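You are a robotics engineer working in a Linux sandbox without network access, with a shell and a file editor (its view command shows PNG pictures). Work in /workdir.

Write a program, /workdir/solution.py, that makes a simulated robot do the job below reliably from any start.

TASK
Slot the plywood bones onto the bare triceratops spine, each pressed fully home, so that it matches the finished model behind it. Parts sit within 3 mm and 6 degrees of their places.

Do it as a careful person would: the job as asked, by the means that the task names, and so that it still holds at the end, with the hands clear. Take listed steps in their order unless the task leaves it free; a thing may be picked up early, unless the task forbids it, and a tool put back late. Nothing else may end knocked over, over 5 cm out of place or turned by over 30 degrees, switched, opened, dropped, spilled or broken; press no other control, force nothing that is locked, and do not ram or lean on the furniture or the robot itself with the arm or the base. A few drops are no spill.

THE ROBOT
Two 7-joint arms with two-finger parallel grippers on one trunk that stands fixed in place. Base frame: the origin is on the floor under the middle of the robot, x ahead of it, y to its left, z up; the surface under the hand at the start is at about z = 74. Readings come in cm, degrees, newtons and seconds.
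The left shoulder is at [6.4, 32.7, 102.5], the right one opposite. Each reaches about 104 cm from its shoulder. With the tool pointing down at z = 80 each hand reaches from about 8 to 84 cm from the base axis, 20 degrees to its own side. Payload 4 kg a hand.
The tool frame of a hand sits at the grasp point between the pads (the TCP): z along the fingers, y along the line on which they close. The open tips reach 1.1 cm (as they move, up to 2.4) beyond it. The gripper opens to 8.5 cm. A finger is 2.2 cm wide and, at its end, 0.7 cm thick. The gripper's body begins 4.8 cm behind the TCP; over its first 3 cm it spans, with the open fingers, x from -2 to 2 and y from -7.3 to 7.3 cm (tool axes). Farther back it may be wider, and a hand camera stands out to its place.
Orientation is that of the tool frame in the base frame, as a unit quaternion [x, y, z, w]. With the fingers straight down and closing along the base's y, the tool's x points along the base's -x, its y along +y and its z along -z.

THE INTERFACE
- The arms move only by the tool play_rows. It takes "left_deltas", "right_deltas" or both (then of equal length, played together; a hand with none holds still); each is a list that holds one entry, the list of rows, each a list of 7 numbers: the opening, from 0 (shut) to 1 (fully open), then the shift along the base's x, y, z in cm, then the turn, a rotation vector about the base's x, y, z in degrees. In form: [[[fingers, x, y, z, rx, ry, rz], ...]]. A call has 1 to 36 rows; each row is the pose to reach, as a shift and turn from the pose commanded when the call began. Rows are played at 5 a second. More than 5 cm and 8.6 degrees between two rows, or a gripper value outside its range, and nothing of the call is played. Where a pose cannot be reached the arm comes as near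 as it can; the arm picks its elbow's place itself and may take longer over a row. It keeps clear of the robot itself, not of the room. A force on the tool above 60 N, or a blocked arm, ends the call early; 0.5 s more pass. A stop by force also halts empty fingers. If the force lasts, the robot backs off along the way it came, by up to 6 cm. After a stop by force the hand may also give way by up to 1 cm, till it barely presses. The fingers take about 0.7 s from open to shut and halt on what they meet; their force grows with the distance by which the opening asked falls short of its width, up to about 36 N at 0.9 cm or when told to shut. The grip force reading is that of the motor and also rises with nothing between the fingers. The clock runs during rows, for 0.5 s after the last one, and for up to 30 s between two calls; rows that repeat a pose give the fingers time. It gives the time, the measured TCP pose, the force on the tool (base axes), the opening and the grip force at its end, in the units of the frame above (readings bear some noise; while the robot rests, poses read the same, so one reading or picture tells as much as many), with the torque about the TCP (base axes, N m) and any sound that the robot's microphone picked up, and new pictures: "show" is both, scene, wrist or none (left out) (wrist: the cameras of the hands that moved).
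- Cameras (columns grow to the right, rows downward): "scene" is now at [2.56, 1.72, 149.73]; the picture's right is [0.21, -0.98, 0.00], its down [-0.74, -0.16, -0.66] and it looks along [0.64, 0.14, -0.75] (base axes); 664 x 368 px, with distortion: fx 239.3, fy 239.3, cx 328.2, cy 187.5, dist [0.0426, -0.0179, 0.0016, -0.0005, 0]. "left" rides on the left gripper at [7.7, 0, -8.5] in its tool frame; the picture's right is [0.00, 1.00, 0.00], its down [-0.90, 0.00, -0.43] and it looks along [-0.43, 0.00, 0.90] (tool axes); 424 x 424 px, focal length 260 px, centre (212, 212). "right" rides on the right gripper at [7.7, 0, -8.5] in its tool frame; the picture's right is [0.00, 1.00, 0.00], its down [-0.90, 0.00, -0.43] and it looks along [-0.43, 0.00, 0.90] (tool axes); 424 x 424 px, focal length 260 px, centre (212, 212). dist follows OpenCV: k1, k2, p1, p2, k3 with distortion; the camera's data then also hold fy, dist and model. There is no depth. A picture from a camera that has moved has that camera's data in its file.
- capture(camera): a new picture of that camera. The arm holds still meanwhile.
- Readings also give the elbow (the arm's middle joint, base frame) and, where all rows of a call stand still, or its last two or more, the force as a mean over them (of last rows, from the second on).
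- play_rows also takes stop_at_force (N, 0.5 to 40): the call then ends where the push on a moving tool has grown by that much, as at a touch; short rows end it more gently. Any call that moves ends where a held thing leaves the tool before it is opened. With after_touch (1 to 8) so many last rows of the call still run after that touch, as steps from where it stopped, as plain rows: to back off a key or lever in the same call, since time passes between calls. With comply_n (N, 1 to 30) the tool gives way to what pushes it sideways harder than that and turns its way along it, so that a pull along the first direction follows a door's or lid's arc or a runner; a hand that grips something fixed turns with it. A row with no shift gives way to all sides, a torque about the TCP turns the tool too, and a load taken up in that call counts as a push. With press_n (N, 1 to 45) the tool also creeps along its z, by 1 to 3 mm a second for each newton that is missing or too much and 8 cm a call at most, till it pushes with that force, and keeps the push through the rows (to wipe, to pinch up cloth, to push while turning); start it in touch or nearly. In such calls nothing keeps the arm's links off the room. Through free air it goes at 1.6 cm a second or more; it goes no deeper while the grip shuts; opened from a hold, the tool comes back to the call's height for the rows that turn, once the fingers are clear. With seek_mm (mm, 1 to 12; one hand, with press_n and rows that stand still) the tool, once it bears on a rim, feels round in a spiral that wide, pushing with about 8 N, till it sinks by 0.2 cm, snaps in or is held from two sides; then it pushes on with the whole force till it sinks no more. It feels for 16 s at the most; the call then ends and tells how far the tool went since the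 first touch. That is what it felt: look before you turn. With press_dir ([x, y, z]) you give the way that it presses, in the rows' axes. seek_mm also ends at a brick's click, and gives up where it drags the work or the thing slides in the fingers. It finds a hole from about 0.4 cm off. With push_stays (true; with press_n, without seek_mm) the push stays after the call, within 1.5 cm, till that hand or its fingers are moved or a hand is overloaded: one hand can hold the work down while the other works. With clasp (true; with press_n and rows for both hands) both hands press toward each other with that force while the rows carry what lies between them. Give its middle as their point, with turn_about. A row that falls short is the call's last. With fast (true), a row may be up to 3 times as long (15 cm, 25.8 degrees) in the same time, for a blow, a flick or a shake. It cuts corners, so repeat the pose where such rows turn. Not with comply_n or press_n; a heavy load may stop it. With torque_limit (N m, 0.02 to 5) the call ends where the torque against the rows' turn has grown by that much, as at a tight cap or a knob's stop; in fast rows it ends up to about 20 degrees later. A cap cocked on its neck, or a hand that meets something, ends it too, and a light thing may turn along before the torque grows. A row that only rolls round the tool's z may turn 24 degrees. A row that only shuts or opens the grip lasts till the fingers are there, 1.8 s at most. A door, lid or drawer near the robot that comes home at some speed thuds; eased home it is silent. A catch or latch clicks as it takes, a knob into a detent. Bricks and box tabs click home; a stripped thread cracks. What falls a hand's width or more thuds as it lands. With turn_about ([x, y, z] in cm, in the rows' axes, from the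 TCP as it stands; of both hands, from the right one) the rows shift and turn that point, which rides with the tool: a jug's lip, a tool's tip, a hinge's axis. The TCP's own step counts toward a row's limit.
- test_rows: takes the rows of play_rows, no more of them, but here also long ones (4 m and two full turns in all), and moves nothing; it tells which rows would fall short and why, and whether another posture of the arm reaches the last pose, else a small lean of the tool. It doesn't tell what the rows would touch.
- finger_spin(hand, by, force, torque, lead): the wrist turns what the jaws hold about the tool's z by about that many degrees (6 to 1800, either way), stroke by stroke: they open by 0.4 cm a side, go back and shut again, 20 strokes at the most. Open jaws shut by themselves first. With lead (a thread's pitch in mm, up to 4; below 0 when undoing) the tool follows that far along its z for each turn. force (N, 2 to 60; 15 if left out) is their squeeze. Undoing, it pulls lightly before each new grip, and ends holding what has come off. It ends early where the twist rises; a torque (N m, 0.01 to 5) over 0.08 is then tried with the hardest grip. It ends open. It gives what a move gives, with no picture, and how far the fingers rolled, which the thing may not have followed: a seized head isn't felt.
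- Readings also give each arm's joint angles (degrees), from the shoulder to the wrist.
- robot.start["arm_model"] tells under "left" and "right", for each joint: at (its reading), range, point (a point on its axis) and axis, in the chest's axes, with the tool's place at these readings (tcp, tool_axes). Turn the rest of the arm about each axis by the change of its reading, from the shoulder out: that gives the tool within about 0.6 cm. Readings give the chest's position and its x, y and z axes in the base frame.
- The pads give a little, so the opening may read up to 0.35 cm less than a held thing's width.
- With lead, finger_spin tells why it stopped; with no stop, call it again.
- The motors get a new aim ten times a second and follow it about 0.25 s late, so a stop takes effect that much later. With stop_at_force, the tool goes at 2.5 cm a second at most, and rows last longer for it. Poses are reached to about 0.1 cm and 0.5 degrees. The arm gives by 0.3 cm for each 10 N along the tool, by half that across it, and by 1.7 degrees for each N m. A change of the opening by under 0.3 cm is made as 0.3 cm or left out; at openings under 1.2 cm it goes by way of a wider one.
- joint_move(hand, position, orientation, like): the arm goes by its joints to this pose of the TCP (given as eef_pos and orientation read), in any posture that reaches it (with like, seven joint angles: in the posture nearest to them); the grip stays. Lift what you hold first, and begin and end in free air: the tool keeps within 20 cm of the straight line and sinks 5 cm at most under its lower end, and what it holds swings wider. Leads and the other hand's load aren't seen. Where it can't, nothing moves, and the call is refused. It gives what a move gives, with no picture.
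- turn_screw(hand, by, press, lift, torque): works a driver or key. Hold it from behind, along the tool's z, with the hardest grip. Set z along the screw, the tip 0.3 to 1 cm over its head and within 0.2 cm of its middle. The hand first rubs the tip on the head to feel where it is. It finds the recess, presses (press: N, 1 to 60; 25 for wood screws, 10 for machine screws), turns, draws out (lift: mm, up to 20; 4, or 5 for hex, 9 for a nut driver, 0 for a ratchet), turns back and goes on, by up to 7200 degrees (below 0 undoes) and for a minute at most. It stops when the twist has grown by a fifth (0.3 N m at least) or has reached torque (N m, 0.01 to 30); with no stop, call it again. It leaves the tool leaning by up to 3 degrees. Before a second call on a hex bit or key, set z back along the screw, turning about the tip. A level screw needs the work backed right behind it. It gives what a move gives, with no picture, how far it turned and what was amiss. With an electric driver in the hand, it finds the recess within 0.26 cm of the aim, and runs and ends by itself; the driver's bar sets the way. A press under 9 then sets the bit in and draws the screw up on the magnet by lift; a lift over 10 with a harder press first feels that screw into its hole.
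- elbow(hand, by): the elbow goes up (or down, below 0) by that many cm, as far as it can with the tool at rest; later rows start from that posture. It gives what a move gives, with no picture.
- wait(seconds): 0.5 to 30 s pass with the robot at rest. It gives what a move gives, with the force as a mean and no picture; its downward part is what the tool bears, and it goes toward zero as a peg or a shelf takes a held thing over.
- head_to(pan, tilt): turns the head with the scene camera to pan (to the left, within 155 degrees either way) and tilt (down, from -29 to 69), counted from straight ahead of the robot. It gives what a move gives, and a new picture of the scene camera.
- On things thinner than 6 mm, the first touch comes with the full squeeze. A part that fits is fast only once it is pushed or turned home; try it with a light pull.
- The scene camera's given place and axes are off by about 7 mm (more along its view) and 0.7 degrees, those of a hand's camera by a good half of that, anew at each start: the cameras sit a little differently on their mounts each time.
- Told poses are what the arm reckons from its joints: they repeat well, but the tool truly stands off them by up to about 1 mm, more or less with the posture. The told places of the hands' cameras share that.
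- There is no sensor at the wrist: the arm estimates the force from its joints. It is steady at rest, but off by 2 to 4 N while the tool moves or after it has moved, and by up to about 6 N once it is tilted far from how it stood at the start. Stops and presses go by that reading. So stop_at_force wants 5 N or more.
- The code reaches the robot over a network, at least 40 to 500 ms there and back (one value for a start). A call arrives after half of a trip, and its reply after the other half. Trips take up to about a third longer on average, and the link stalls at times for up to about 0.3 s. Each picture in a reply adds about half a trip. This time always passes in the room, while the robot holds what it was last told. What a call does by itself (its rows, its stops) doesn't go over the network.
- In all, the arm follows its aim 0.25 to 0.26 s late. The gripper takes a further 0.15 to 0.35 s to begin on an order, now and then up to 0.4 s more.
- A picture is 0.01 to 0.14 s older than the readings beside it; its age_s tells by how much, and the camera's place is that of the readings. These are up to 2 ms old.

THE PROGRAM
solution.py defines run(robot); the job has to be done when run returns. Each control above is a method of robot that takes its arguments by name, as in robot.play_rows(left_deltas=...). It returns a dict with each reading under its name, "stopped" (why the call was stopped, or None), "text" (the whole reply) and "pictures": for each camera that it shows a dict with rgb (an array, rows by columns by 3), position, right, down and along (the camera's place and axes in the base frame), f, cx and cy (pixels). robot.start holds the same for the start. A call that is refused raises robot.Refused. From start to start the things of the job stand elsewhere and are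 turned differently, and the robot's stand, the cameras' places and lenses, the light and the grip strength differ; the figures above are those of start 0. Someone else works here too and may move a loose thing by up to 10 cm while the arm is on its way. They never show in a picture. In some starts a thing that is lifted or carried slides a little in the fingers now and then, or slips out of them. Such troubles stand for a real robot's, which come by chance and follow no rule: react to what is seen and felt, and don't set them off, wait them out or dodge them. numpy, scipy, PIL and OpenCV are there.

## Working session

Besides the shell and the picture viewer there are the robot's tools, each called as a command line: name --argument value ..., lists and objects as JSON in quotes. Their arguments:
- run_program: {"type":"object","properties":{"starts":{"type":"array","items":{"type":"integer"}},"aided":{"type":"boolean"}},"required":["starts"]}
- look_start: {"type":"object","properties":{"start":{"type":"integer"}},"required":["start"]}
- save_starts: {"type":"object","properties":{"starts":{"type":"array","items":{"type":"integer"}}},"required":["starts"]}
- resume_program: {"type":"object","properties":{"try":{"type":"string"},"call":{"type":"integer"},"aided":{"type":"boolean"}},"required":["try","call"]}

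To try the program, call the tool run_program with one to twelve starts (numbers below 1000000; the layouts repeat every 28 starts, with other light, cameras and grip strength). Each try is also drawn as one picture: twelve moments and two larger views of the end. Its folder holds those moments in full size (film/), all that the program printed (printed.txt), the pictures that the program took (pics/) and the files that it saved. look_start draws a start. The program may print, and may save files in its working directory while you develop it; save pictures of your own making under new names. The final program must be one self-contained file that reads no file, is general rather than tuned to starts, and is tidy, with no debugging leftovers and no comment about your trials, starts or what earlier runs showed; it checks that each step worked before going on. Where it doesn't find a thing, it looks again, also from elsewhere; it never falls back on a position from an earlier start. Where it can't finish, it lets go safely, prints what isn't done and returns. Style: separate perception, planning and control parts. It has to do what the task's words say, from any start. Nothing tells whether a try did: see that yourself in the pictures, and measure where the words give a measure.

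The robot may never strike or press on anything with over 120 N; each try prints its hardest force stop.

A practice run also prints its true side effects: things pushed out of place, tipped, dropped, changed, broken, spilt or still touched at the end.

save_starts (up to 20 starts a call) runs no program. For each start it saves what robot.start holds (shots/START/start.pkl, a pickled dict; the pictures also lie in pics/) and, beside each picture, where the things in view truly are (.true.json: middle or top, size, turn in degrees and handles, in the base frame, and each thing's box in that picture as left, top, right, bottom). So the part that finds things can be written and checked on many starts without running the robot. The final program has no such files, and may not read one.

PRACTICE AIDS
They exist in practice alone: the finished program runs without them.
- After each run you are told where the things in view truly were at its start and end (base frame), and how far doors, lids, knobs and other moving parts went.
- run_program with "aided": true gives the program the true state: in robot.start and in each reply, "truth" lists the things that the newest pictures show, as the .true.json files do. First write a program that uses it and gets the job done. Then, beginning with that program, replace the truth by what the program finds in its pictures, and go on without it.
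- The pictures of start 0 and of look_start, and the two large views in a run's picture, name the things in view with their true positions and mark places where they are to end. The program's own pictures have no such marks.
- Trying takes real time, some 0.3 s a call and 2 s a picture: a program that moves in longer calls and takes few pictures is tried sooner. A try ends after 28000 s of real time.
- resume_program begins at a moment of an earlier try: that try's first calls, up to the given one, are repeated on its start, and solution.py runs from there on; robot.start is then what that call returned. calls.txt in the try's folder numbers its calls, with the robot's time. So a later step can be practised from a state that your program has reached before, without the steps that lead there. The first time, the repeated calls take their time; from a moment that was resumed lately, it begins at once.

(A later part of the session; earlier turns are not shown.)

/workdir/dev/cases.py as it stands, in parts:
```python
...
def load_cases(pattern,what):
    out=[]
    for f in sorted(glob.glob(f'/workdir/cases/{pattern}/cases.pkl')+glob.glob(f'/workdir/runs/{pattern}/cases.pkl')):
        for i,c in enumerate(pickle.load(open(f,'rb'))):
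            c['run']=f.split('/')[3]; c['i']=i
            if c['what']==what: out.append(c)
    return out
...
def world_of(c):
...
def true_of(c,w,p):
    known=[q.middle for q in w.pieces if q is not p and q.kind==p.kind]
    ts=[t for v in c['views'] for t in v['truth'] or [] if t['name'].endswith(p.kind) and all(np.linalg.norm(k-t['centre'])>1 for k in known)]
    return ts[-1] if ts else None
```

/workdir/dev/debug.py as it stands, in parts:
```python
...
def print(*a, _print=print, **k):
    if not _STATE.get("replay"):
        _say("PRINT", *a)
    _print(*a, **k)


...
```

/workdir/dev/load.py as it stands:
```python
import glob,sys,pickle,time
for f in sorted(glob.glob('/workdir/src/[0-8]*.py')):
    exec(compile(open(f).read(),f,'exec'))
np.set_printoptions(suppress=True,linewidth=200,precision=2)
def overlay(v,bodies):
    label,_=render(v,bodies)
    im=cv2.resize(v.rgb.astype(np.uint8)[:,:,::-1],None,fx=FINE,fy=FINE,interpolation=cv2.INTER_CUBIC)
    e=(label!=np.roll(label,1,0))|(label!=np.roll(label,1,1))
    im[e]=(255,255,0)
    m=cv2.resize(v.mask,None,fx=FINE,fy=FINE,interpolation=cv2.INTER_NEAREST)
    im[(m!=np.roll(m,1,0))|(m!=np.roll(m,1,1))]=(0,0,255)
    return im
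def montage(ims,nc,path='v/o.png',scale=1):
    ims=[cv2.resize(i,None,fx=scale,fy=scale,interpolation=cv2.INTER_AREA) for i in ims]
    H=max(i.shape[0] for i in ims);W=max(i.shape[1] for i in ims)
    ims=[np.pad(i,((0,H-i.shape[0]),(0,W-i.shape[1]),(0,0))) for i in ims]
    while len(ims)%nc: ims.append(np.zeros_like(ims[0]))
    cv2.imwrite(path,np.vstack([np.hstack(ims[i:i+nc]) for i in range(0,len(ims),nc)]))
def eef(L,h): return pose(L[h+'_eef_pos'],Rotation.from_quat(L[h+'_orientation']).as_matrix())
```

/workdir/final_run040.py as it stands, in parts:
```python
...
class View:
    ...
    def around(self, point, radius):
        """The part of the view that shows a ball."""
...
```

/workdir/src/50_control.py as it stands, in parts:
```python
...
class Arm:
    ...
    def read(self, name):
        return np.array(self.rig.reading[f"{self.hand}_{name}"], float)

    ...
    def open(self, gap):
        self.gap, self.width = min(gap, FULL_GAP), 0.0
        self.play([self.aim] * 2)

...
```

```bash
cd /workdir && cat src/30_perception.py
```

```text
# ======================================================================================
# Perception: draw the kit as it is believed to stand and compare that with pictures
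# ======================================================================================

FINE = 3
FACES = 5
TOP_FACE, FLAT_FACE = 2, 4
WIDE_STEPS = (12, 9, 6, 4, 3, 2, 2)
# Each colour as (log red/green, log blue/green), counted from the colour of the table.
TINTS = {"grey": (0, 0), "wood": (0.23, -0.35), "rim": (0.35, -0.45), "brown": (0.4, -0.45), "pale": (0.04, -0.19),
         "yellow": (0.22, -1.0), "orange": (0.5, -0.72), "green": (-0.38, -0.6), "blue": (-0.52, 0.44)}


def camera_pose(picture):
    axes = np.array([picture["right"], picture["down"], picture["along"]]).T
    return pose(picture["position"], Rotation.from_matrix(axes).as_matrix())


class View:
    """A picture, the camera that took it, and a mask of the pixels that count.

    The camera's pose is the told one, then the error of its mount, then this view's own error.
    """

    def __init__(self, picture, mount):
        self.focal = float(picture["f"])
        self.centre = np.array([picture["cx"], picture["cy"]]) - 0.5
        rgb = np.asarray(picture["rgb"])
        if picture.get("dist") is not None:
            lens = np.array([[self.focal, 0, self.centre[0]], [0, picture.get("fy", self.focal), self.centre[1]],
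                             [0, 0, 1]])
            plain = lens.copy()
            plain[1, 1] = self.focal
            rgb = cv2.undistort(rgb, lens, np.asarray(picture["dist"], float), None, plain)
        self.rgb = rgb.astype(np.float32)
        self.slack = Link()
        self.chain = [Link(camera_pose(picture)), mount, self.slack]
        self.mask = np.zeros(rgb.shape[:2], np.uint8)
        self.mask[4:-4, 4:-4] = 1

    @property
    def pose(self):
        return composed(self.chain)

    def project(self, points):
        seen = transform(inverse(self.pose), points)
        return seen[..., :2] / np.maximum(seen[..., 2:], 1e-3) * self.focal + self.centre

    def sample(self, image, points):
        at = self.project(points).clip(-1e4, 1e4).astype(np.float32)
        return cv2.remap(image, at[..., 0], at[..., 1], cv2.INTER_LINEAR)

    def shows(self, point):
        at = self.project(point)
        return bool(np.all((at > 15) & (at < np.array(self.mask.shape[::-1]) - 15))
                    and self.around(point, 3).mask.mean() > 0.3)

    def hide(self, solids, margin):
        """Masks convex solids, each given by its corners."""
        covered = np.zeros_like(self.mask)
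        for corners in solids:
            if transform(inverse(self.pose), corners)[:, 2].min() > 0.5:
                cv2.fillConvexPoly(covered, cv2.convexHull(self.project(corners).astype(np.int32)), 1)
        self.mask[cv2.dilate(covered, np.ones((2 * margin + 1,) * 2, np.uint8)) > 0] = 0

    def around(self, point, radius):
        """The part of the view that shows a ball."""
        part, middle = copy.copy(self), self.project(point)
        reach = radius * self.focal / np.linalg.norm(point - self.pose[:3, 3]) + 12
        size = np.array(self.mask.shape[::-1])
        x0, y0 = np.clip(middle - reach, 0, size - 20).astype(int)
        x1, y1 = np.clip(middle + reach, 20, size).astype(int)
        part.rgb, part.centre = self.rgb[y0:y1, x0:x1].copy(), self.centre - (x0, y0)
        part.mask = np.pad(self.mask[y0 + 4:y1 - 4, x0 + 4:x1 - 4], 4)
        return part

    def shade(self):
        """Each pixel as (log red/green, log blue/green, log brightness), counted from the table's."""
        logs = np.log(cv2.GaussianBlur(self.rgb, (0, 0), 0.8) + 3)
        shade = np.dstack([logs[..., [0, 2]] - logs[..., [1]], logs[..., 1]])
        area = np.stack(np.broadcast_arrays(np.arange(38.0, 88)[:, None], np.arange(-50.0, 50), TABLE_HEIGHT), -1)
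        table = self.sample(shade, area)[self.sample(self.mask.astype(np.float32), area) > 0.99]
        if len(table) < 30:
            table = shade.reshape(-1, 3)
        warmth = table[:, 0] - table[:, 1]
        return shade - np.median(table[warmth <= np.quantile(warmth, 0.5)], 0)

    def likeness(self, colour):
        """How much each pixel looks like that colour: 1 or -1, and 0 where masked."""
        aim, tint = np.array(TINTS[colour], np.float32), self.shade[..., :2]
        strength = np.clip(tint @ aim / max(aim @ aim, 1e-6), 0.65, 1.4)
        miss = np.linalg.norm(tint - strength[..., None] * aim, axis=2) / (0.09 + 0.09 * np.linalg.norm(aim))
        alike = 1 / (1 + miss ** 4)
        if colour == "pale":
            alike *= np.clip(self.shade[..., 2] / 0.2 + 0.5, 0, 1)
        return ((2 * alike - 1) * self.mask).astype(np.float32)


def render(view, bodies):
    """Which face of which body shows at each fine pixel (0 for none), and 1 / its depth."""
    size = np.array(view.rgb.shape[1::-1]) * FINE
    nearness, labels = np.zeros(size[::-1], np.float32), np.zeros(size[::-1], np.uint8)
    focal, centre, to_camera = view.focal * FINE, (view.centre + 0.5) * FINE - 0.5, inverse(view.pose)
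    for index, body in enumerate(bodies):
        plate, frame = body.plate, to_camera @ body.pose
        points = transform(frame, plate.points)
        if points[:, 2].min() < 1:
            continue
        pixels = points[:, :2] / points[:, 2:] * focal + centre
        low = np.maximum(np.floor(pixels.min(0)), 0).astype(int)
        high = np.minimum(np.ceil(pixels.max(0)) + 1, size).astype(int)
        if (high <= low).any():
            continue
        count, normals = len(plate.quads), plate.normals @ frame[:3, :3].T
        offsets = (normals * points[plate.anchors]).sum(1)
        faces = np.full((high - low)[::-1], count + 2, np.uint8)
        corners = np.round((pixels - low) * 16).astype(np.int32)
        for face in np.argsort(-np.linalg.norm(points[plate.quads].mean(1), axis=1)):
            if offsets[face] < 0:
                cv2.fillConvexPoly(faces, corners[plate.quads[face]], int(face), 8, 4)
        for side in (0, 1):
            if offsets[count + side] < 0:
                cv2.fillPoly(faces, [corners[side * count:(side + 1) * count]], count + side, 8, 4)

        def per_face(values, dtype=np.float32):
            return cv2.LUT(faces, np.resize(np.append(values, 0), 256).astype(dtype))

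        planes, near = normals / np.minimum(offsets, -1e-3)[:, None], 1 / points[:, 2]
        x, y = (((np.arange(low[i], high[i]) - centre[i]) / focal).astype(np.float32) for i in (0, 1))
        here = np.clip(per_face(planes[:, 0]) * x + per_face(planes[:, 1]) * y[:, None] + per_face(planes[:, 2]),
                       per_face(np.r_[near[plate.quads].min(1), [near.min()] * 2]),
                       per_face(np.r_[near[plate.quads].max(1), [near.max()] * 2]))
        kinds = np.r_[np.arange(count) * (plate.colour == "wood"), FLAT_FACE, FLAT_FACE]
        window = np.s_[low[1]:high[1], low[0]:high[0]]
        in_front = here > nearness[window]
        np.copyto(nearness[window], here, where=in_front)
        np.copyto(labels[window], per_face(kinds + 1 + FACES * index, np.uint8), where=in_front)
    return labels, nearness


def paint(view, bodies, labels, span):
    """The rendered faces in the colours that the picture has there.

    While the poses are rough, narrow faces take their colour from the boards' tops instead.
    """
    height, width = view.mask.shape
    painted = np.zeros_like(view.rgb)
    tops = [FACES * index + 1 + TOP_FACE for index, body in enumerate(bodies) if body.plate.colour == "wood"]
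    on_top = np.isin(labels[1::FINE, 1::FINE], tops) & (view.mask > 0)
    wood = np.median(view.rgb[on_top], 0) if on_top.sum() > 50 else np.array([200.0, 150.0, 90.0])
    for label in np.flatnonzero(np.bincount(labels[::FINE, ::FINE].ravel())):
        area = cv2.compare(labels, int(label), cv2.CMP_EQ)
        x, y, w, h = cv2.boundingRect(area)
        x0, y0 = max(x // FINE - 3, 0), max(y // FINE - 3, 0)
        x1, y1 = min((x + w) // FINE + 4, width), min((y + h) // FINE + 4, height)
        cover = cv2.resize(area[y0 * FINE:y1 * FINE, x0 * FINE:x1 * FINE], (x1 - x0, y1 - y0),
                           interpolation=cv2.INTER_AREA)
        cover = cv2.GaussianBlur(cover.astype(np.float32) / 255, (0, 0), 0.7)[..., None]
        window = np.s_[y0:y1, x0:x1]
        is_board = label and bodies[(label - 1) // FACES].plate.colour == "wood"
        if span > 20 and is_board and label not in tops:
            colour = wood * 0.75
        elif span > 20 and not is_board and label % FACES:
            colour = wood * (0.6, 0.48, 0.45)
        else:
            weight = cover ** 8 * view.mask[window][..., None] + 1e-9
            weighted = view.rgb[window] * weight
            mean = weighted.sum((0, 1)) / weight.sum()
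            colour = (cv2.blur(weighted, (span, span)) + 0.02 * mean) / (cv2.blur(weight, (span, span)) + 0.02)[..., None]
        painted[window] += cover * colour
    return painted


class Edges:
    """Points on the edges of one body, and where one view shows each along its normal."""

    def __init__(self, view, body, points, normals, aims, weights):
        self.view, self.body, self.normals, self.aims, self.weights = view, body, normals, aims, weights
        self.points = transform(inverse(body.pose), points)

    def misses(self):
        return (self.view.project(transform(self.body.pose, self.points)) * self.normals).sum(1) - self.aims

    def agreement(self):
        return self.weights * np.exp(-(self.misses() / 0.9) ** 2)

    def gradients(self, columns):
        """How the misses change with the links that have a place among the columns."""
        points, camera = transform(self.body.pose, self.points), self.view.pose
        seen = transform(inverse(camera), points)
        slope = np.c_[self.normals, -(self.normals * seen[:, :2] / seen[:, 2:]).sum(1)] * self.view.focal / seen[:, 2:]
        slope = slope @ camera[:3, :3].T
        result = np.zeros((len(points), len(columns), 6))
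        for sign, chain in ((1, self.body.chain), (-1, self.view.chain)):
            for depth, link in enumerate(chain):
                if link in columns:
                    frame = composed(chain[:depth + 1])
                    twist = np.radians(np.cross(points - frame[:3, 3], slope))
                    result[:, columns[link]] += sign * np.c_[slope @ frame[:3, :3], twist @ frame[:3, :3]]
        return result.reshape(len(points), -1)


def match(view, bodies, reach):
    """Looks for each drawn edge in the picture, up to that many pixels to either side."""
    labels, nearness = render(view, bodies)
    drawn = paint(view, bodies, labels, 6 * reach + 1)
    coarse, square = labels[1::FINE, 1::FINE], np.ones((3, 3), np.uint8)
    gx, gy = (cv2.Sobel(drawn, cv2.CV_32F, *order) / 8 for order in ((1, 0), (0, 1)))
    xx, xy, yy = (gx * gx).sum(2), (gx * gy).sum(2), (gy * gy).sum(2)
    steepness = np.sqrt(xx + yy)
    ys, xs = np.nonzero((cv2.dilate(coarse, square) != cv2.erode(coarse, square)) & (view.mask > 0) & (steepness > 3))
    if len(xs) < 10:
        return []
    angle = 0.5 * np.arctan2(2 * xy[ys, xs], (xx - yy)[ys, xs])
    pixels, normals = np.c_[xs, ys], np.c_[np.cos(angle), np.sin(angle)]

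    def across(image, offsets):
        at = (pixels[:, None] + normals[:, None] * np.asarray(offsets)[:, None]).astype(np.float32)
        return cv2.remap(image, at[..., 0], at[..., 1], cv2.INTER_LINEAR, borderMode=cv2.BORDER_REPLICATE)

    before, at_edge, after = across(steepness, (-1, 0, 1)).T
    crest = (at_edge >= before) & (at_edge > after)
    if not crest.any():
        return []
    pixels, normals = pixels[crest], normals[crest]
    stride, half = max(0.5, reach / 6), 5
    steps = round(reach / stride)
    soft = [cv2.GaussianBlur(image, (0, 0), stride) if stride > 0.5 else image for image in (drawn, view.rgb)]
    wanted = across(soft[0], np.arange(-half, half + 1) * stride)
    wanted -= wanted.mean(1, keepdims=True)
    seen = across(soft[1], np.arange(-half - steps, half + steps + 1) * stride)
    seen = np.lib.stride_tricks.sliding_window_view(seen, 2 * half + 1, axis=1)
    seen = seen - seen.mean(-1, keepdims=True)
    wanted_power, seen_power = (wanted ** 2).sum((1, 2))[:, None] + 1, (seen ** 2).sum((2, 3)) + 1
    gain = np.clip(np.sqrt(seen_power / wanted_power), 0.6, 1.7)
    scores = 2 * np.einsum("nsck,nkc->ns", seen, wanted) / (seen_power / gain + wanted_power * gain)
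    rows, best = np.arange(len(scores)), scores.argmax(1)
    within = (best > 0) & (best < 2 * steps)
    best = best.clip(1, 2 * steps - 1)
    left, peak, right = (scores[rows, best + i] for i in (-1, 0, 1))
    shifts = stride * (best - steps + np.clip(0.5 * (right - left) / np.maximum(2 * peak - left - right, 1e-6), -0.5, 0.5))
    power = np.minimum(wanted_power[:, 0], seen_power[rows, best])
    weights = within * np.clip((peak - 0.7) / 0.25, 0, 1) * power / (power + 2000)

    around = np.array(list(itertools.product(range(-4, 5, 2), repeat=2)))
    fine = (pixels[:, None] * FINE + 1 + around).clip(0, np.array(labels.shape[::-1]) - 1)
    nearest = fine[rows, nearness[fine[..., 1], fine[..., 0]].argmax(1)]
    owners = (labels[nearest[:, 1], nearest[:, 0]].astype(int) - 1) // FACES
    depths = 1 / np.maximum(nearness[nearest[:, 1], nearest[:, 0]], 1e-3)
    points = transform(view.pose, np.c_[(pixels - view.centre) / view.focal, np.ones(len(rows))] * depths[:, None])
    aims = (pixels * normals).sum(1) + shifts
    return [Edges(view, body, *(values[owners == index] for values in (points, normals, aims, weights)))
            for index, body in enumerate(bodies) if (owners == index).any()]


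def fit(scenes, freedom, reaches):
    """Adjusts links so that the bodies of each (view, bodies) lie on their edges in the picture.

    freedom gives for each link how far it may be off: three shifts and three turns.
    """
    columns = {link: index for index, link in enumerate(freedom)}
    before = [link.pose.copy() for link in freedom]
    firmness = 1 / np.concatenate([np.maximum(spread, 1e-3) for spread in freedom.values()]) ** 2
    found = []
    for reach in reaches:
        found = [edges for view, bodies in scenes for edges in match(view, bodies, reach)]
        for _ in range(4):
            normal = np.diag(firmness)
            pull = np.concatenate([deviation(old, link.pose) for old, link in zip(before, freedom)]) * firmness
            for edges in found:
                misses, gradients = edges.misses(), edges.gradients(columns)
                weights = 0.1 * edges.weights / (1 + (misses / (0.25 * reach)) ** 2) ** 2
                normal += gradients.T @ (gradients * weights[:, None])
                pull += gradients.T @ (weights * misses)
            for link, step in zip(freedom, -np.linalg.solve(normal, pull).reshape(-1, 6)):
                link.pose = link.pose @ pose(step[:3], turn(step[3:]))
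    return found


def support(found, bodies, view=None):
    """The share of these bodies' edges that the pictures bear out."""
    values = [edges.agreement() for edges in found if edges.body in bodies and view in (None, edges.view)]
    return sum(value.sum() for value in values) / (sum(len(value) for value in values) + 15)


def colour_samples(bodies, frame):
    """Points that should show a certain colour, as (point in that frame, colour, weight)."""
    groups = {"wood": [], "surround": [], "ply": []}
    for body in bodies:
        plate, to_frame = body.plate, inverse(frame) @ body.pose
        if plate.colour == "wood":
            length, width, height = plate.high
            for x, y in itertools.product(np.linspace(-1, 1, 9) * (length - 0.7), np.linspace(-1, 1, 5) * (width - 0.7)):
                groups["wood"].append((transform(to_frame, (x, y, height)), "wood"))
            for share, side in itertools.product(np.linspace(-1, 1, 9), (-1, 1)):
                for x, y in ((share * length, side * (width + 1.8)), (side * (length + 1.8), share * width)):
                    groups["surround"].append((transform(to_frame, (x, y, height / 2)), "grey"))
        elif plate is not POST:
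            groups["ply"] += [(transform(to_frame, (x, 0, z)), plate.colour) for x, z in plate.inner_points(1.1)]
    groups = [group for group in groups.values() if group]
    return [(point, colour, 1 / len(group) / len(groups)) for group in groups for point, colour in group]


def search(view, samples, height, low, high, step, count=1):
    """The level poses within an area that best explain the colours, as (score, pose)."""
    pad = int(max(np.linalg.norm(point[:2]) for point, _, _ in samples) / step) + 2
    xs, ys = (np.arange(-pad, (high[i] - low[i]) / step + pad + 1) * step + low[i] for i in (0, 1))
    shape = len(xs) - 2 * pad, len(ys) - 2 * pad
    keys = [(round(point[2] / step) * step, colour) for point, colour, _ in samples]
    maps = {colour: view.likeness(colour) for colour in {colour for _, colour in keys}}
    layers = {(z, colour): view.sample(maps[colour], np.stack(np.broadcast_arrays(xs[:, None], ys, height + z), -1))
              for z, colour in set(keys)}
    points, yaws = np.array([point for point, _, _ in samples]), np.arange(0, 360, 5)
    scores = np.zeros((len(yaws), *shape), np.float32)
    for score, yaw in zip(scores, yaws):
        cells = np.round(transform(pose(yaw=yaw), points)[:, :2] / step).astype(int) + pad
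        for (i, j), key, (_, _, weight) in zip(cells, keys, samples):
            score += weight * layers[key][i:i + shape[0], j:j + shape[1]]
    results, apart = [], int(3 / step)
    for _ in range(count):
        k, i, j = np.unravel_index(scores.argmax(), scores.shape)
        results.append((float(scores[k, i, j]), pose((xs[i + pad], ys[j + pad], height), yaw=yaws[k])))
        scores[np.abs(wrapped(yaws - yaws[k])) < 40, max(i - apart, 0):i + apart + 1, max(j - apart, 0):j + apart + 1] = -1
    return results
```

```bash
cd /workdir && cat dev/debug.py; cat dev/cases.py | head -80; cat dev/replay.py | head -60; ls cases | head -30
```

```text
# ---------------------------------------------------------------- development logging
import pickle as _pickle, time as _time, traceback as _tb
np.set_printoptions(suppress=True, linewidth=220, precision=2)
_LOG = []
_STATE = {"depth": 0, "truth": {}, "n": 0, "job": None}


def _say(*a):
    line = "  " * _STATE["depth"] + " ".join(str(x) for x in a)
    if _STATE.get("replay"):
        print(line, flush=True)
    else:
        with open("trace.txt", "a") as f:
            f.write(line + "\n")


def _name(x):
    for k in ("hand", "kind", "name"):
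        if isinstance(getattr(x, k, None), str):
            return getattr(x, k)
    if isinstance(x, np.ndarray) and x.shape == (4, 4):
        return str(x[:3, 3].round(1))
    return x if isinstance(x, (str, int, float, bool, type(None))) else ""


def _wrap(owner, name, after=None):
    get = owner.__getitem__ if isinstance(owner, dict) else lambda n: getattr(owner, n)
    try:
        f = get(name)
    except (KeyError, AttributeError):
        return

    def g(*a, **k):
        _say(">", name, *[_name(x) for x in a])
        _STATE["depth"] += 1
        t = _time.process_time()
        try:
            r = f(*a, **k)
            if after:
                after(r, *a)
            if isinstance(r, (bool, np.bool_)) or _time.process_time() - t > 3:
                _say("=", _name(r), f"cpu {_time.process_time() - t:.1f}")
            return r
        except Trouble as e:
            _say("TROUBLE", e)
            raise
        except Exception:
            _say("CRASH", _tb.format_exc()[-900:])
            raise
        finally:
            _STATE["depth"] -= 1
    if isinstance(owner, dict):
        owner[name] = g
    else:
        setattr(owner, name, g)


_call = Rig.call


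def _logged_call(self, name, **k):
    try:
        r = _call(self, name, **k)
    except Trouble as e:
        _LOG.append((name, k, "refused " + str(e)))
        _say("REFUSED", name, e)
        raise
    _LOG.append((name, k, r))
    _STATE["n"] += 1
    for t in r.get("truth") or []:
        _STATE["truth"].setdefault(t["name"], []).append(t)
    _STATE["now"] = r.get("truth") or _STATE.get("now")
    heard = [l for l in r["text"].split("\n") if "heard" in l]
    if name in ("play_rows", "joint_move", "wait", "elbow"):
        hands = [h for h in HANDS if h + "_deltas" in k or k.get("hand") == h]
        for h in hands:
            n = len(k.get(h + "_deltas", [[]])[0])
            _say(f"#{_STATE['n']} t{r['t']:.0f} {h[0]} {n}r" + name * (n == 0), np.array(r[h + "_eef_pos"]), "F", np.array(r[h + "_contact_force"]), "gap", r[h + "_finger_gap"],
                 np.round(r[h + "_joint angles"]).astype(int).tolist(), "STOP " + str(r["stopped"]) if r["stopped"] else "", *heard)
    else:
        _say(f"#{_STATE['n']} {name}", k if name != "test_rows" else r["text"], *heard)
    return r


Rig.call = _logged_call
_best_fit = best_fit


def best_fit(scenes, freedom, guesses, rate, *more):
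    ratings = []

    def rated(found):
        ratings.append(rate(found))
        return ratings[-1]
    r = _best_fit(scenes, freedom, guesses, rated, *more)
    _say("fit", np.round(ratings, 2), "slack", *[deviation(np.eye(4), v.slack.pose) for v, _ in scenes if v.slack in freedom])
    _STATE["scenes"] = scenes
    if _STATE.get("hook"):
        _STATE["hook"](scenes, ratings)
    return r


def _board(b):
    p = b.link.pose
    c = transform(p, (-0.575, 0, 0)) if b.name in ("spine", "finished model") else p[:3, 3]
    true = [t for t in _STATE.get("now") or [] if t["name"].endswith(b.name)]
    extra = ("ERR", c[:2] - true[0]["centre"][:2], round(wrapped(bearing(p[:, 0]) - true[0]["yaw"]), 1)) if true else ()
    _say(b.name, c, round(bearing(p[:, 0]), 1), *extra)


def _after_gauge(r, world, piece, own, other):
    _board(world.spine)
    job = _STATE["job"]
    _say("grip", deviation(_STATE["grip"], piece.link.pose), "mounted", *[deviation(b.seat, b.link.pose)[3:].round(1) for b in world.on(world.spine)[:2]])
    _say("piece off seat", deviation(job.home(piece) @ piece.link.pose @ pose(slot_end(piece.kind)), piece.pose @ pose(slot_end(piece.kind))))


def _after_pick(r, job, step):
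    piece = step.piece
    if piece.carrier in job.arms:
        grasp = inverse(piece.link.pose)
        _STATE["grip"] = piece.link.pose.copy()
        _say("holds", piece.kind, piece.carrier.hand, "tilt", round(np.degrees(np.arccos(-grasp[2, 2]))), "tool in piece", grasp[:3, 3], "pad", round(pad_area(piece.plate, grasp), 1))


def _true(piece):
    true = [t for t in _STATE.get("now") or [] if t["name"].endswith(piece.kind)]
    if not true:
        return "no truth"
    t = min(true, key=lambda t: np.linalg.norm(piece.middle - t["centre"]))
    return f"ERR {piece.middle - t['centre']} tilt {np.degrees(np.arccos(piece.pose[2, 2])):.0f}/{t.get('tilt')}"


def _grasp(g):
    return f"{'face' if g.width == PLY else 'edge'} w{g.width:.1f} wk{g.weakness:.1f} at {g.tool[:3, 3]} fwd {g.tool[:3, 2]}"


def _after_held(r, world, piece, views, by_faces):
    _say("in hand", deviation(_STATE["grip"], piece.link.pose), _true(piece))
    _STATE["grip"] = piece.link.pose.copy()


_G = globals()
_view_init, _locate_stray, _plan_pickup, _CASES = View.__init__, locate_stray, plan_pickup, []


def _keeping_init(self, picture, mount):
    _view_init(self, picture, mount)
    self._picture, self._truth = picture, _STATE.get("now")


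def _case(what, w, piece, **more):
    true = {}
    _CASES.append(dict(what=what, n=_STATE["n"], boards={b.name: b.link.pose.copy() for b in w.boards}, table=w.table_top, index=w.pieces.index(piece),
                       pieces=[(p.kind, getattr(p.carrier, "name", None) or p.carrier.hand, p.link.pose.copy(), p.seat) for p in w.pieces], **more))
    _pickle.dump(_CASES, open(_STATE.get("folder", ".") + "/cases.pkl", "wb"))


def locate_stray(world, piece, clues, lost_at, usual):
    r = _locate_stray(world, piece, clues, lost_at, usual)
    _case("stray", world, piece, lost_at=lost_at, usual=usual, rating=r,
          views=[dict(picture=c.view._picture, mount=c.view.chain[1].pose, mask=c.view.mask, truth=c.view._truth) for c in clues])
    return r


def plan_pickup(world, arms, piece, seat, failed):
    _case("pickup", world, piece, seat=seat, failed=list(failed))
    return _plan_pickup(world, arms, piece, seat, failed)


View.__init__ = _keeping_init
_wrap(_G, "locate", lambda r, w, b, *a: _board(b))
_wrap(_G, "survey", lambda r, w, *v: [_board(b) for b in w.boards])
_wrap(_G, "calibrate", lambda r, w, m, s: (_say("mount", deviation(np.eye(4), m.pose)), [_board(b) for b in {b for _, b, _ in s}]))
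_wrap(_G, "rib_evidence", lambda r, *a: _say({"".join(x[0] for x in k): round(v) for k, v in r.items()}))
_wrap(_G, "gauge", _after_gauge)
_wrap(_G, "gauge_spin")
_wrap(_G, "gauge_seated", lambda r, w, p, v: _say("seated", deviation(p.seat, p.link.pose)))
_wrap(Job, "take", _after_pick)
_wrap(Job, "pick_up", _after_pick)
_wrap(Job, "hand_over", lambda r, job, piece, *a: _STATE.update(grip=piece.link.pose.copy()))
_wrap(_G, "gauge_held", _after_held)
_wrap(_G, "locate_stray", lambda r, w, p, *a: _say(f"stray {r:.2f}", p.middle, "normal", p.pose[:3, 1], _true(p)))
_wrap(_G, "plan_pickup", lambda r, *a: r and _say(r.arm.hand, f"cost {r.cost:.1f}", _grasp(r.grasp), "dir", r.tool[:3, 2], "in", r.entry, "out", r.leave))
_relay_plan = Relay.plan


def _logged_plan(self, arm, held, *a, **k):
    r = _relay_plan(self, arm, held, *a, **k)
    if not a:
        _say(f"relay {r[0]:.1f}", r[1] and _grasp(r[1]), *[(r[2] @ g.tool)[:3, 2] for g in (held, r[1]) if r[1]])
    return r


Relay.plan = _logged_plan
for _n in [n for n in vars(Job) if not n.startswith("_") and n not in ("take", "pick_up", "hand_over", "measure", "run", "partner", "home", "look", "travel",
                                                                    "park", "can_seat", "carrier_of", "look_at", "persist", "press")]:
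    _wrap(Job, _n)
_wrap(Arm, "press")
for _n in ("plan_drag", "plan_push"):
    _wrap(_G, _n, lambda r, *a: _say(*((r.arm.hand, f"cost {r.cost:.1f}", "tip", transform(r.tool, UP * 2.44), "dir", r.tool[:3, 2], "in", r.entry, "by", r.leave) if r else ["none"])))
_wrap(_G, "plan_slide", lambda r, *a: r and _say(r[0].name, r[1][:3, 3] - r[0].link.pose[:3, 3], deviation(r[0].link.pose, r[1])[5], r[2].hand, r[3][:3, 3]))


def print(*a, _print=print, **k):
    if not _STATE.get("replay"):
        _say("PRINT", *a)
    _print(*a, **k)


def run(robot):
    job = _STATE["job"] = Job(robot)
    _STATE["now"] = robot.start.get("truth")
    try:
        job.run()
    except Exception:
        _say(_tb.format_exc()); print(_tb.format_exc()[-300:])
    finally:
        print("done", sum(s.done for s in job.steps), "CPU", round(_time.process_time()), "calls", _STATE["n"], "t", job.rig.reading["t"])
        if not _STATE.get("replay"):
            _pickle.dump((robot.start, _LOG), open("log.pkl", "wb"))
exec(open('/workdir/dev/load.py').read())
import os
from multiprocessing import Pool
def load_cases(pattern,what):
    out=[]
    for f in sorted(glob.glob(f'/workdir/cases/{pattern}/cases.pkl')+glob.glob(f'/workdir/runs/{pattern}/cases.pkl')):
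        for i,c in enumerate(pickle.load(open(f,'rb'))):
            c['run']=f.split('/')[3]; c['i']=i
            if c['what']==what: out.append(c)
    return out
class A: pass
def world_of(c):
    w=World(); w.dress_model(('middle rib','long rib','short rib'))
    for b in w.boards: b.link.pose=c['boards'][b.name].copy(); b.found=True
    w.table_top=c['table']; names={b.name:b for b in w.boards+[w.table,w.nowhere]}
    for p,(k,n,f,s) in zip(w.pieces,c['pieces']): p.put(names[n],f); p.seat=s
    views=[]
    for v in c.get('views',[]):
        V=View(v['picture'],Link(v['mount'])); V.mask=v['mask'].copy(); views.append(V)
    return w,w.pieces[c['index']],views
def arms_of(c):
    st=pickle.load(open(f"/workdir/runs/{c['run']}/log.pkl",'rb'))[0]; arms=[]
    for h in HANDS: a=A(); a.hand=h; a.shape=hand_shape(8.5); a.model=ArmModel(st,h); arms.append(a)
    return arms
def true_of(c,w,p):
    known=[q.middle for q in w.pieces if q is not p and q.kind==p.kind]
    ts=[t for v in c['views'] for t in v['truth'] or [] if t['name'].endswith(p.kind) and all(np.linalg.norm(k-t['centre'])>1 for k in known)]
    return ts[-1] if ts else None
"""python3 dev/replay.py RUN [pictures-from-call [to-call]]: runs the present source on a recorded try."""
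import sys,pickle,glob,os
exec(open('/workdir/dev/load.py').read())
exec(compile(open('/workdir/dev/debug.py').read(),'debug','exec'))
for f in os.environ.get('ADD','').split(): exec(compile(open(f).read(),f,'exec'))
class Done(BaseException): pass
class Fake:
    class Refused(Exception): pass
        s.start,s.log=pickle.load(open(path+'/log.pkl','rb')); s.i=0
    def __getattr__(s,name):
        def f(**k):
            if s.i>=len(s.log) or s.i>=STOP: raise Done()
            n,kk,r=s.log[s.i]; s.i+=1
            if n!=name or set(k)!=set(kk): print('DIVERGED at',s.i,n,name,set(k),set(kk)); raise Done()
            if isinstance(r,str): raise s.Refused(r)
            return r
        return f
path=glob.glob(f'/workdir/runs/{sys.argv[1]}*')[0]
FROM=int(sys.argv[2]) if len(sys.argv)>2 else 10**9; STOP=int(sys.argv[3]) if len(sys.argv)>3 else 10**9
IMS=[]
def hook(scenes,ratings):
    if _STATE['n']>=FROM:
        for v,b in scenes:
            im=overlay(v,b); cv2.putText(im,f"#{_STATE['n']} {max(ratings):.2f}",(10,50),0,1.6,(0,0,255),3); IMS.append(im)
_STATE['hook']=hook; _STATE['replay']=True; _STATE['folder']='/workdir/cases/'+path.split('/')[-1]; os.makedirs(_STATE['folder'],exist_ok=True)
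if __name__=='__main__':
    try: run(Fake(path))
    except Done: pass
    if IMS: montage(IMS[:12],2 if len(IMS)<5 else 3,scale=.7 if len(IMS)<5 else .5)
011_start30
011_start41
018_start113
018_start121
018_start123
022_start117
```

```bash
cd /workdir && cat dev/load.py && cat > dev/f1.py <<'EOF'
exec(open('/workdir/dev/cases.py').read())
cs=[c for c in load_cases('046_start236','stray') if c['n']==228]
c=cs[0]
w,p,views=world_of(c)
print(p.kind,c['rating'],true_of(c,w,p))
ims=[]
for v in views:
    part=v.around(p.middle,9)
    ims.append(overlay(part,[p]))
    ims.append(overlay(part,[]))
montage(ims,2,scale=1.0)
EOF
python3 dev/f1.py; ls -t v | head -3
```

```text
import glob,sys,pickle,time
for f in sorted(glob.glob('/workdir/src/[0-8]*.py')):
    exec(compile(open(f).read(),f,'exec'))
np.set_printoptions(suppress=True,linewidth=200,precision=2)
def overlay(v,bodies):
    label,_=render(v,bodies)
    im=cv2.resize(v.rgb.astype(np.uint8)[:,:,::-1],None,fx=FINE,fy=FINE,interpolation=cv2.INTER_CUBIC)
    e=(label!=np.roll(label,1,0))|(label!=np.roll(label,1,1))
    im[e]=(255,255,0)
    m=cv2.resize(v.mask,None,fx=FINE,fy=FINE,interpolation=cv2.INTER_NEAREST)
    im[(m!=np.roll(m,1,0))|(m!=np.roll(m,1,1))]=(0,0,255)
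    return im
def montage(ims,nc,path='v/o.png',scale=1):
    ims=[cv2.resize(i,None,fx=scale,fy=scale,interpolation=cv2.INTER_AREA) for i in ims]
    H=max(i.shape[0] for i in ims);W=max(i.shape[1] for i in ims)
    ims=[np.pad(i,((0,H-i.shape[0]),(0,W-i.shape[1]),(0,0))) for i in ims]
    while len(ims)%nc: ims.append(np.zeros_like(ims[0]))
    cv2.imwrite(path,np.vstack([np.hstack(ims[i:i+nc]) for i in range(0,len(ims),nc)]))
def eef(L,h): return pose(L[h+'_eef_pos'],Rotation.from_quat(L[h+'_orientation']).as_matrix())
foreleg 0.4663072861772351 {'name': 'blue foreleg', 'centre': [60.0, -31.7, 77.1], 'size': [4.6, 0.6, 9.2], 'yaw': -76.0, 'tilt': 63, 'foot_top_z': [73.0, 81.2]}
o.png
a.png
m223.png
```

View /workdir/v/o.png

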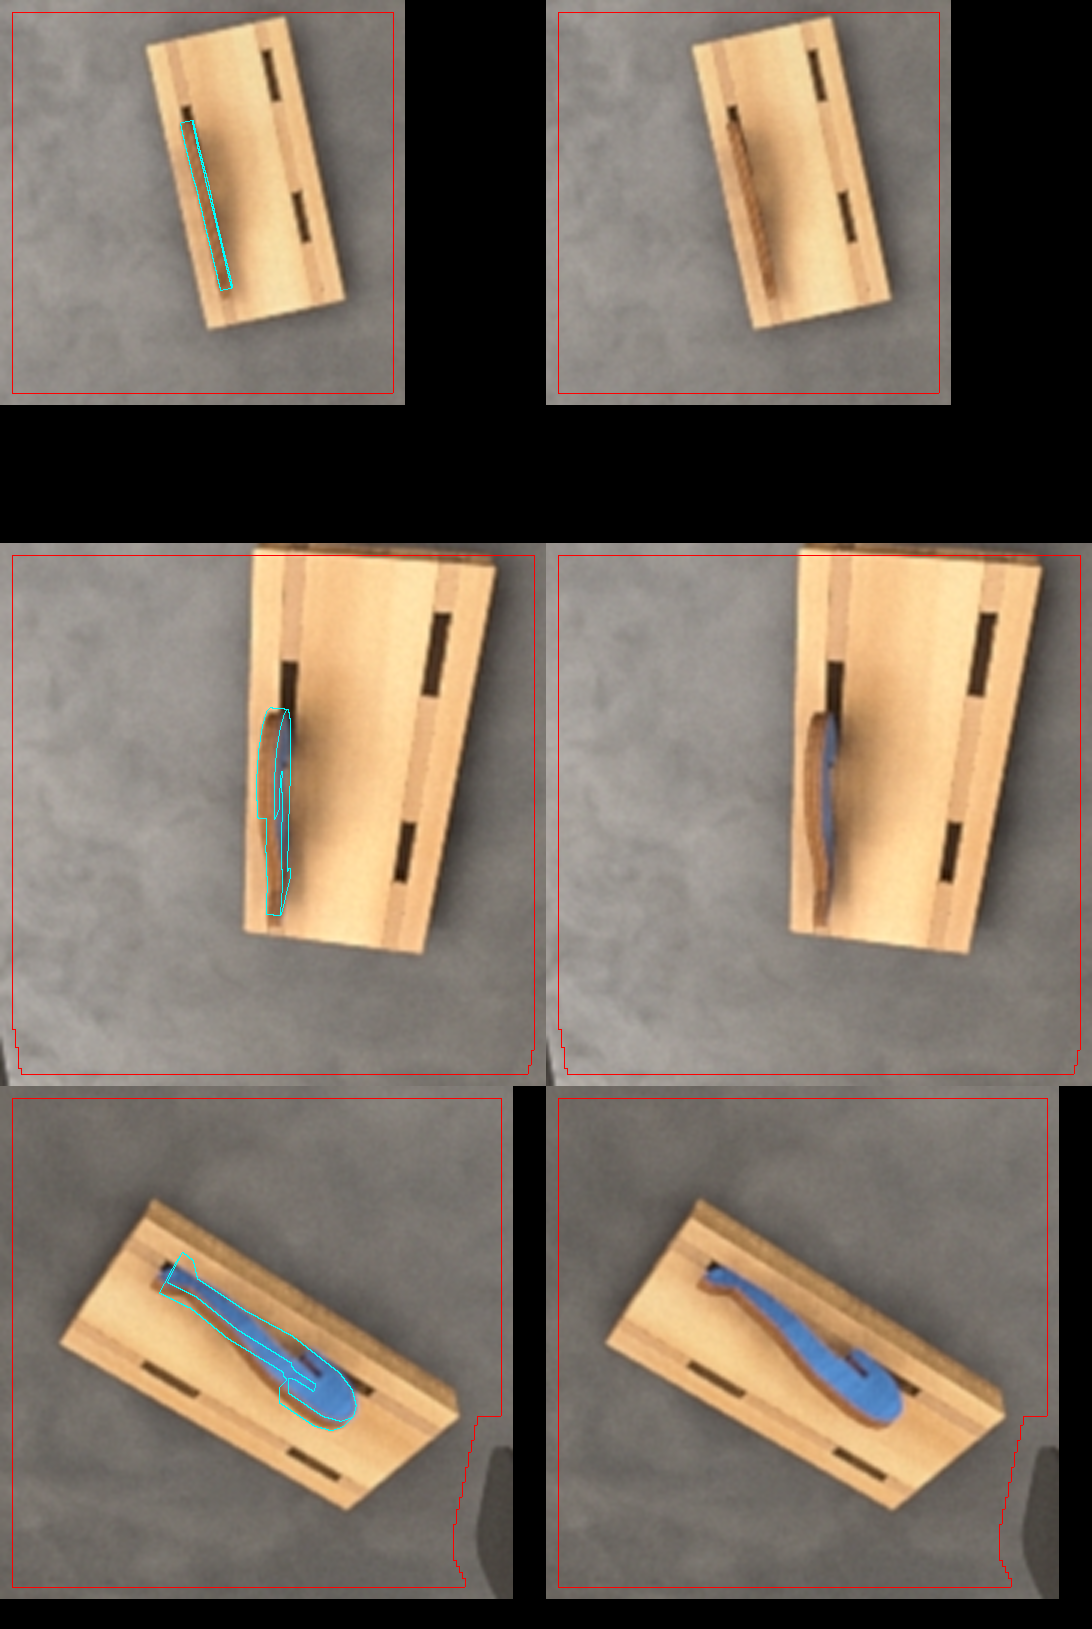

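```bash
cd /workdir && cat src/10_geometry.py; cat dev/s2.py | head -50; nproc
```

```text
# ======================================================================================
# Geometry
# ======================================================================================

def pose(position=(0, 0, 0), axes=None, yaw=0.0):
    result = np.eye(4)
    result[:3, :3] = turn(UP * yaw) if axes is None else axes
    result[:3, 3] = position
    return result


def turn(vector):
    return cv2.Rodrigues(np.radians(np.asarray(vector, float)))[0]


def turn_vector(axes):
    return Rotation.from_matrix(axes).as_rotvec(degrees=True)


def inverse(frame):
    return pose(-frame[:3, :3].T @ frame[:3, 3], frame[:3, :3].T)


def transform(frame, points):
    return np.asarray(points, float) @ frame[:3, :3].T + frame[:3, 3]


def shifted(frame, shift):
    return pose(frame[:3, 3] + shift, frame[:3, :3])


def turned_about(frame, vector, pivot):
    axes = turn(vector)
    return pose(pivot - axes @ pivot, axes) @ frame


def deviation(a, b):
    """Shift and rotation vector that lead from pose a to pose b, in the axes of a."""
    step = inverse(a) @ b
    return np.r_[step[:3, 3], turn_vector(step[:3, :3])]


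def separation(a, b):
    """Distance and angle between two poses."""
    step = deviation(a, b)
    return np.linalg.norm(step[:3]), np.linalg.norm(step[3:])


def unit(vector):
    return vector / max(np.linalg.norm(vector), 1e-9)


def wrapped(angle):
    return (angle + 180) % 360 - 180


def bearing(vector):
    return np.degrees(np.arctan2(vector[1], vector[0]))


class Link:
    """One pose in a chain of poses; a fit may adjust it."""

    def __init__(self, value=None):
        self.pose = np.eye(4) if value is None else np.array(value, float)


def composed(chain):
    result = np.eye(4)
    for link in chain:
        result = result @ link.pose
    return result


DOT_SPACING = 0.15


class Plate:
    """An outline in the x-z plane with a thickness along y."""

    def __init__(self, outline, thickness, colour, rim="rim"):
        corners = np.array(outline, float)
        following = np.roll(corners, -1, 0)
        if np.sum(corners[:, 0] * following[:, 1] - corners[:, 1] * following[:, 0]) < 0:
            corners = corners[::-1]
        self.outline, self.thickness, self.colour, self.rim = corners, thickness, colour, rim
        sides = np.roll(corners, -1, 0) - corners
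        lengths = np.linalg.norm(sides, axis=1)
        count = len(corners)
        first, second = np.arange(count), (np.arange(count) + 1) % count
        self.points = np.vstack([np.insert(corners, 1, y, 1) for y in (-thickness / 2, thickness / 2)])
        self.quads = np.c_[first, second, second + count, first + count]
        self.normals = np.vstack([np.c_[sides[:, 1], 0 * lengths, -sides[:, 0]] / lengths[:, None],
                                  [0, -1, 0], [0, 1, 0]])
        self.anchors = np.r_[first, 0, count]
        self.low, self.high = self.points.min(0), self.points.max(0)
        self.middle = (self.low + self.high) / 2
        spacing = 0.25 if thickness < 1 else 0.7
        self.border = np.vstack([np.linspace(a, a + side, int(length / spacing) + 1, endpoint=False)
                                 for a, side, length in zip(corners, sides, lengths)])
        levels = np.linspace(-thickness / 2, thickness / 2, int(thickness / spacing) + 2)
        face = self.inner_points(2 * spacing)
        self.cloud = np.vstack([np.insert(self.border, 1, y, 1) for y in levels]
                               + [np.insert(face, 1, y, 1) for y in levels[[0, -1]]])

    def dots(self):
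        """A fine grid over the plate's middle plane."""
        return np.insert(np.array([p for p in self.grid(DOT_SPACING) if self.depth(p) > 0]), 1, 0, 1)

    def depth_map(self):
        xs, zs = (np.arange(self.low[i] - 1, self.high[i] + 1, 0.1) for i in (0, 2))
        return np.array([[self.depth((x, z)) for z in zs] for x in xs])

    def distances(self, points):
        """How far points lie outside the plate; exact within a centimetre of it."""
        cells = np.round((points[..., ::2] - self.low[::2] + 1) / 0.1).astype(int)
        cells = cells.clip(0, np.array(self.depth_map.shape) - 1)
        return np.maximum(-self.depth_map[cells[..., 0], cells[..., 1]], np.abs(points[..., 1]) - self.thickness / 2)

    def depth(self, point):
        """How far a point (x, z) lies inside the outline."""
        return cv2.pointPolygonTest(self.outline.astype(np.float32), (float(point[0]), float(point[1])), True)

    def grid(self, spacing, margin=0.0):
        xs, zs = (np.arange(self.low[i] - margin + spacing / 2, self.high[i] + margin, spacing) for i in (0, 2))
        return np.array(list(itertools.product(xs, zs))).reshape(-1, 2)

    def inner_points(self, spacing):
        return np.array([p for p in self.grid(spacing) if self.depth(p) > 0.1]).reshape(-1, 2)


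def block(length, width, height, colour):
    return Plate([(-length / 2, 0), (length / 2, 0), (length / 2, height), (-length / 2, height)],
                 width, colour, colour)


def mirrored(half):
    """A whole outline from the half that runs from the middle line back to it."""
    return half + [(-x, z) for x, z in half[-2:0:-1]]
exec(open('dev/load.py').read())
from multiprocessing import Pool
def one(f):
    st,log=pickle.load(open(f,'rb'))
    rs=[r for n,k,r in log if n=='head_to']
    if not rs or not rs[0].get('truth'): return ''
    r=rs[0]; w=World(); got=[]
    global search; real=search
    def spy(*a):
        res=real(*a); got.append(res); return res
    search=spy; survey(w,View(r['pictures']['scene'],Link()),0.1); search=real
    out=f.split('/')[1]
    for b,res in zip([w.spine,*w.holders,w.model],got):
        t=[t for t in r['truth'] if t['name'].endswith(b.name)]
        if not t: out+=' | --'; continue
        c=np.array(t[0]['centre'][:2]); good=[s for s,p in res if np.linalg.norm(p[:2,3]-c)<5]; bad=[s for s,p in res if np.linalg.norm(p[:2,3]-c)>9]
        out+=f" | {max(good,default=-1):.2f}/{max(bad,default=-1):5.2f} {np.linalg.norm(b.link.pose[:2,3]-c):3.1f} {wrapped(bearing(b.link.pose[:,0])-t[0]['yaw']):4.0f}"
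    return out
with Pool(2) as P:
    for o in P.imap(one,sorted(glob.glob(sys.argv[1]+'/log.pkl'))):
        if o: print(o,flush=True)
2
```

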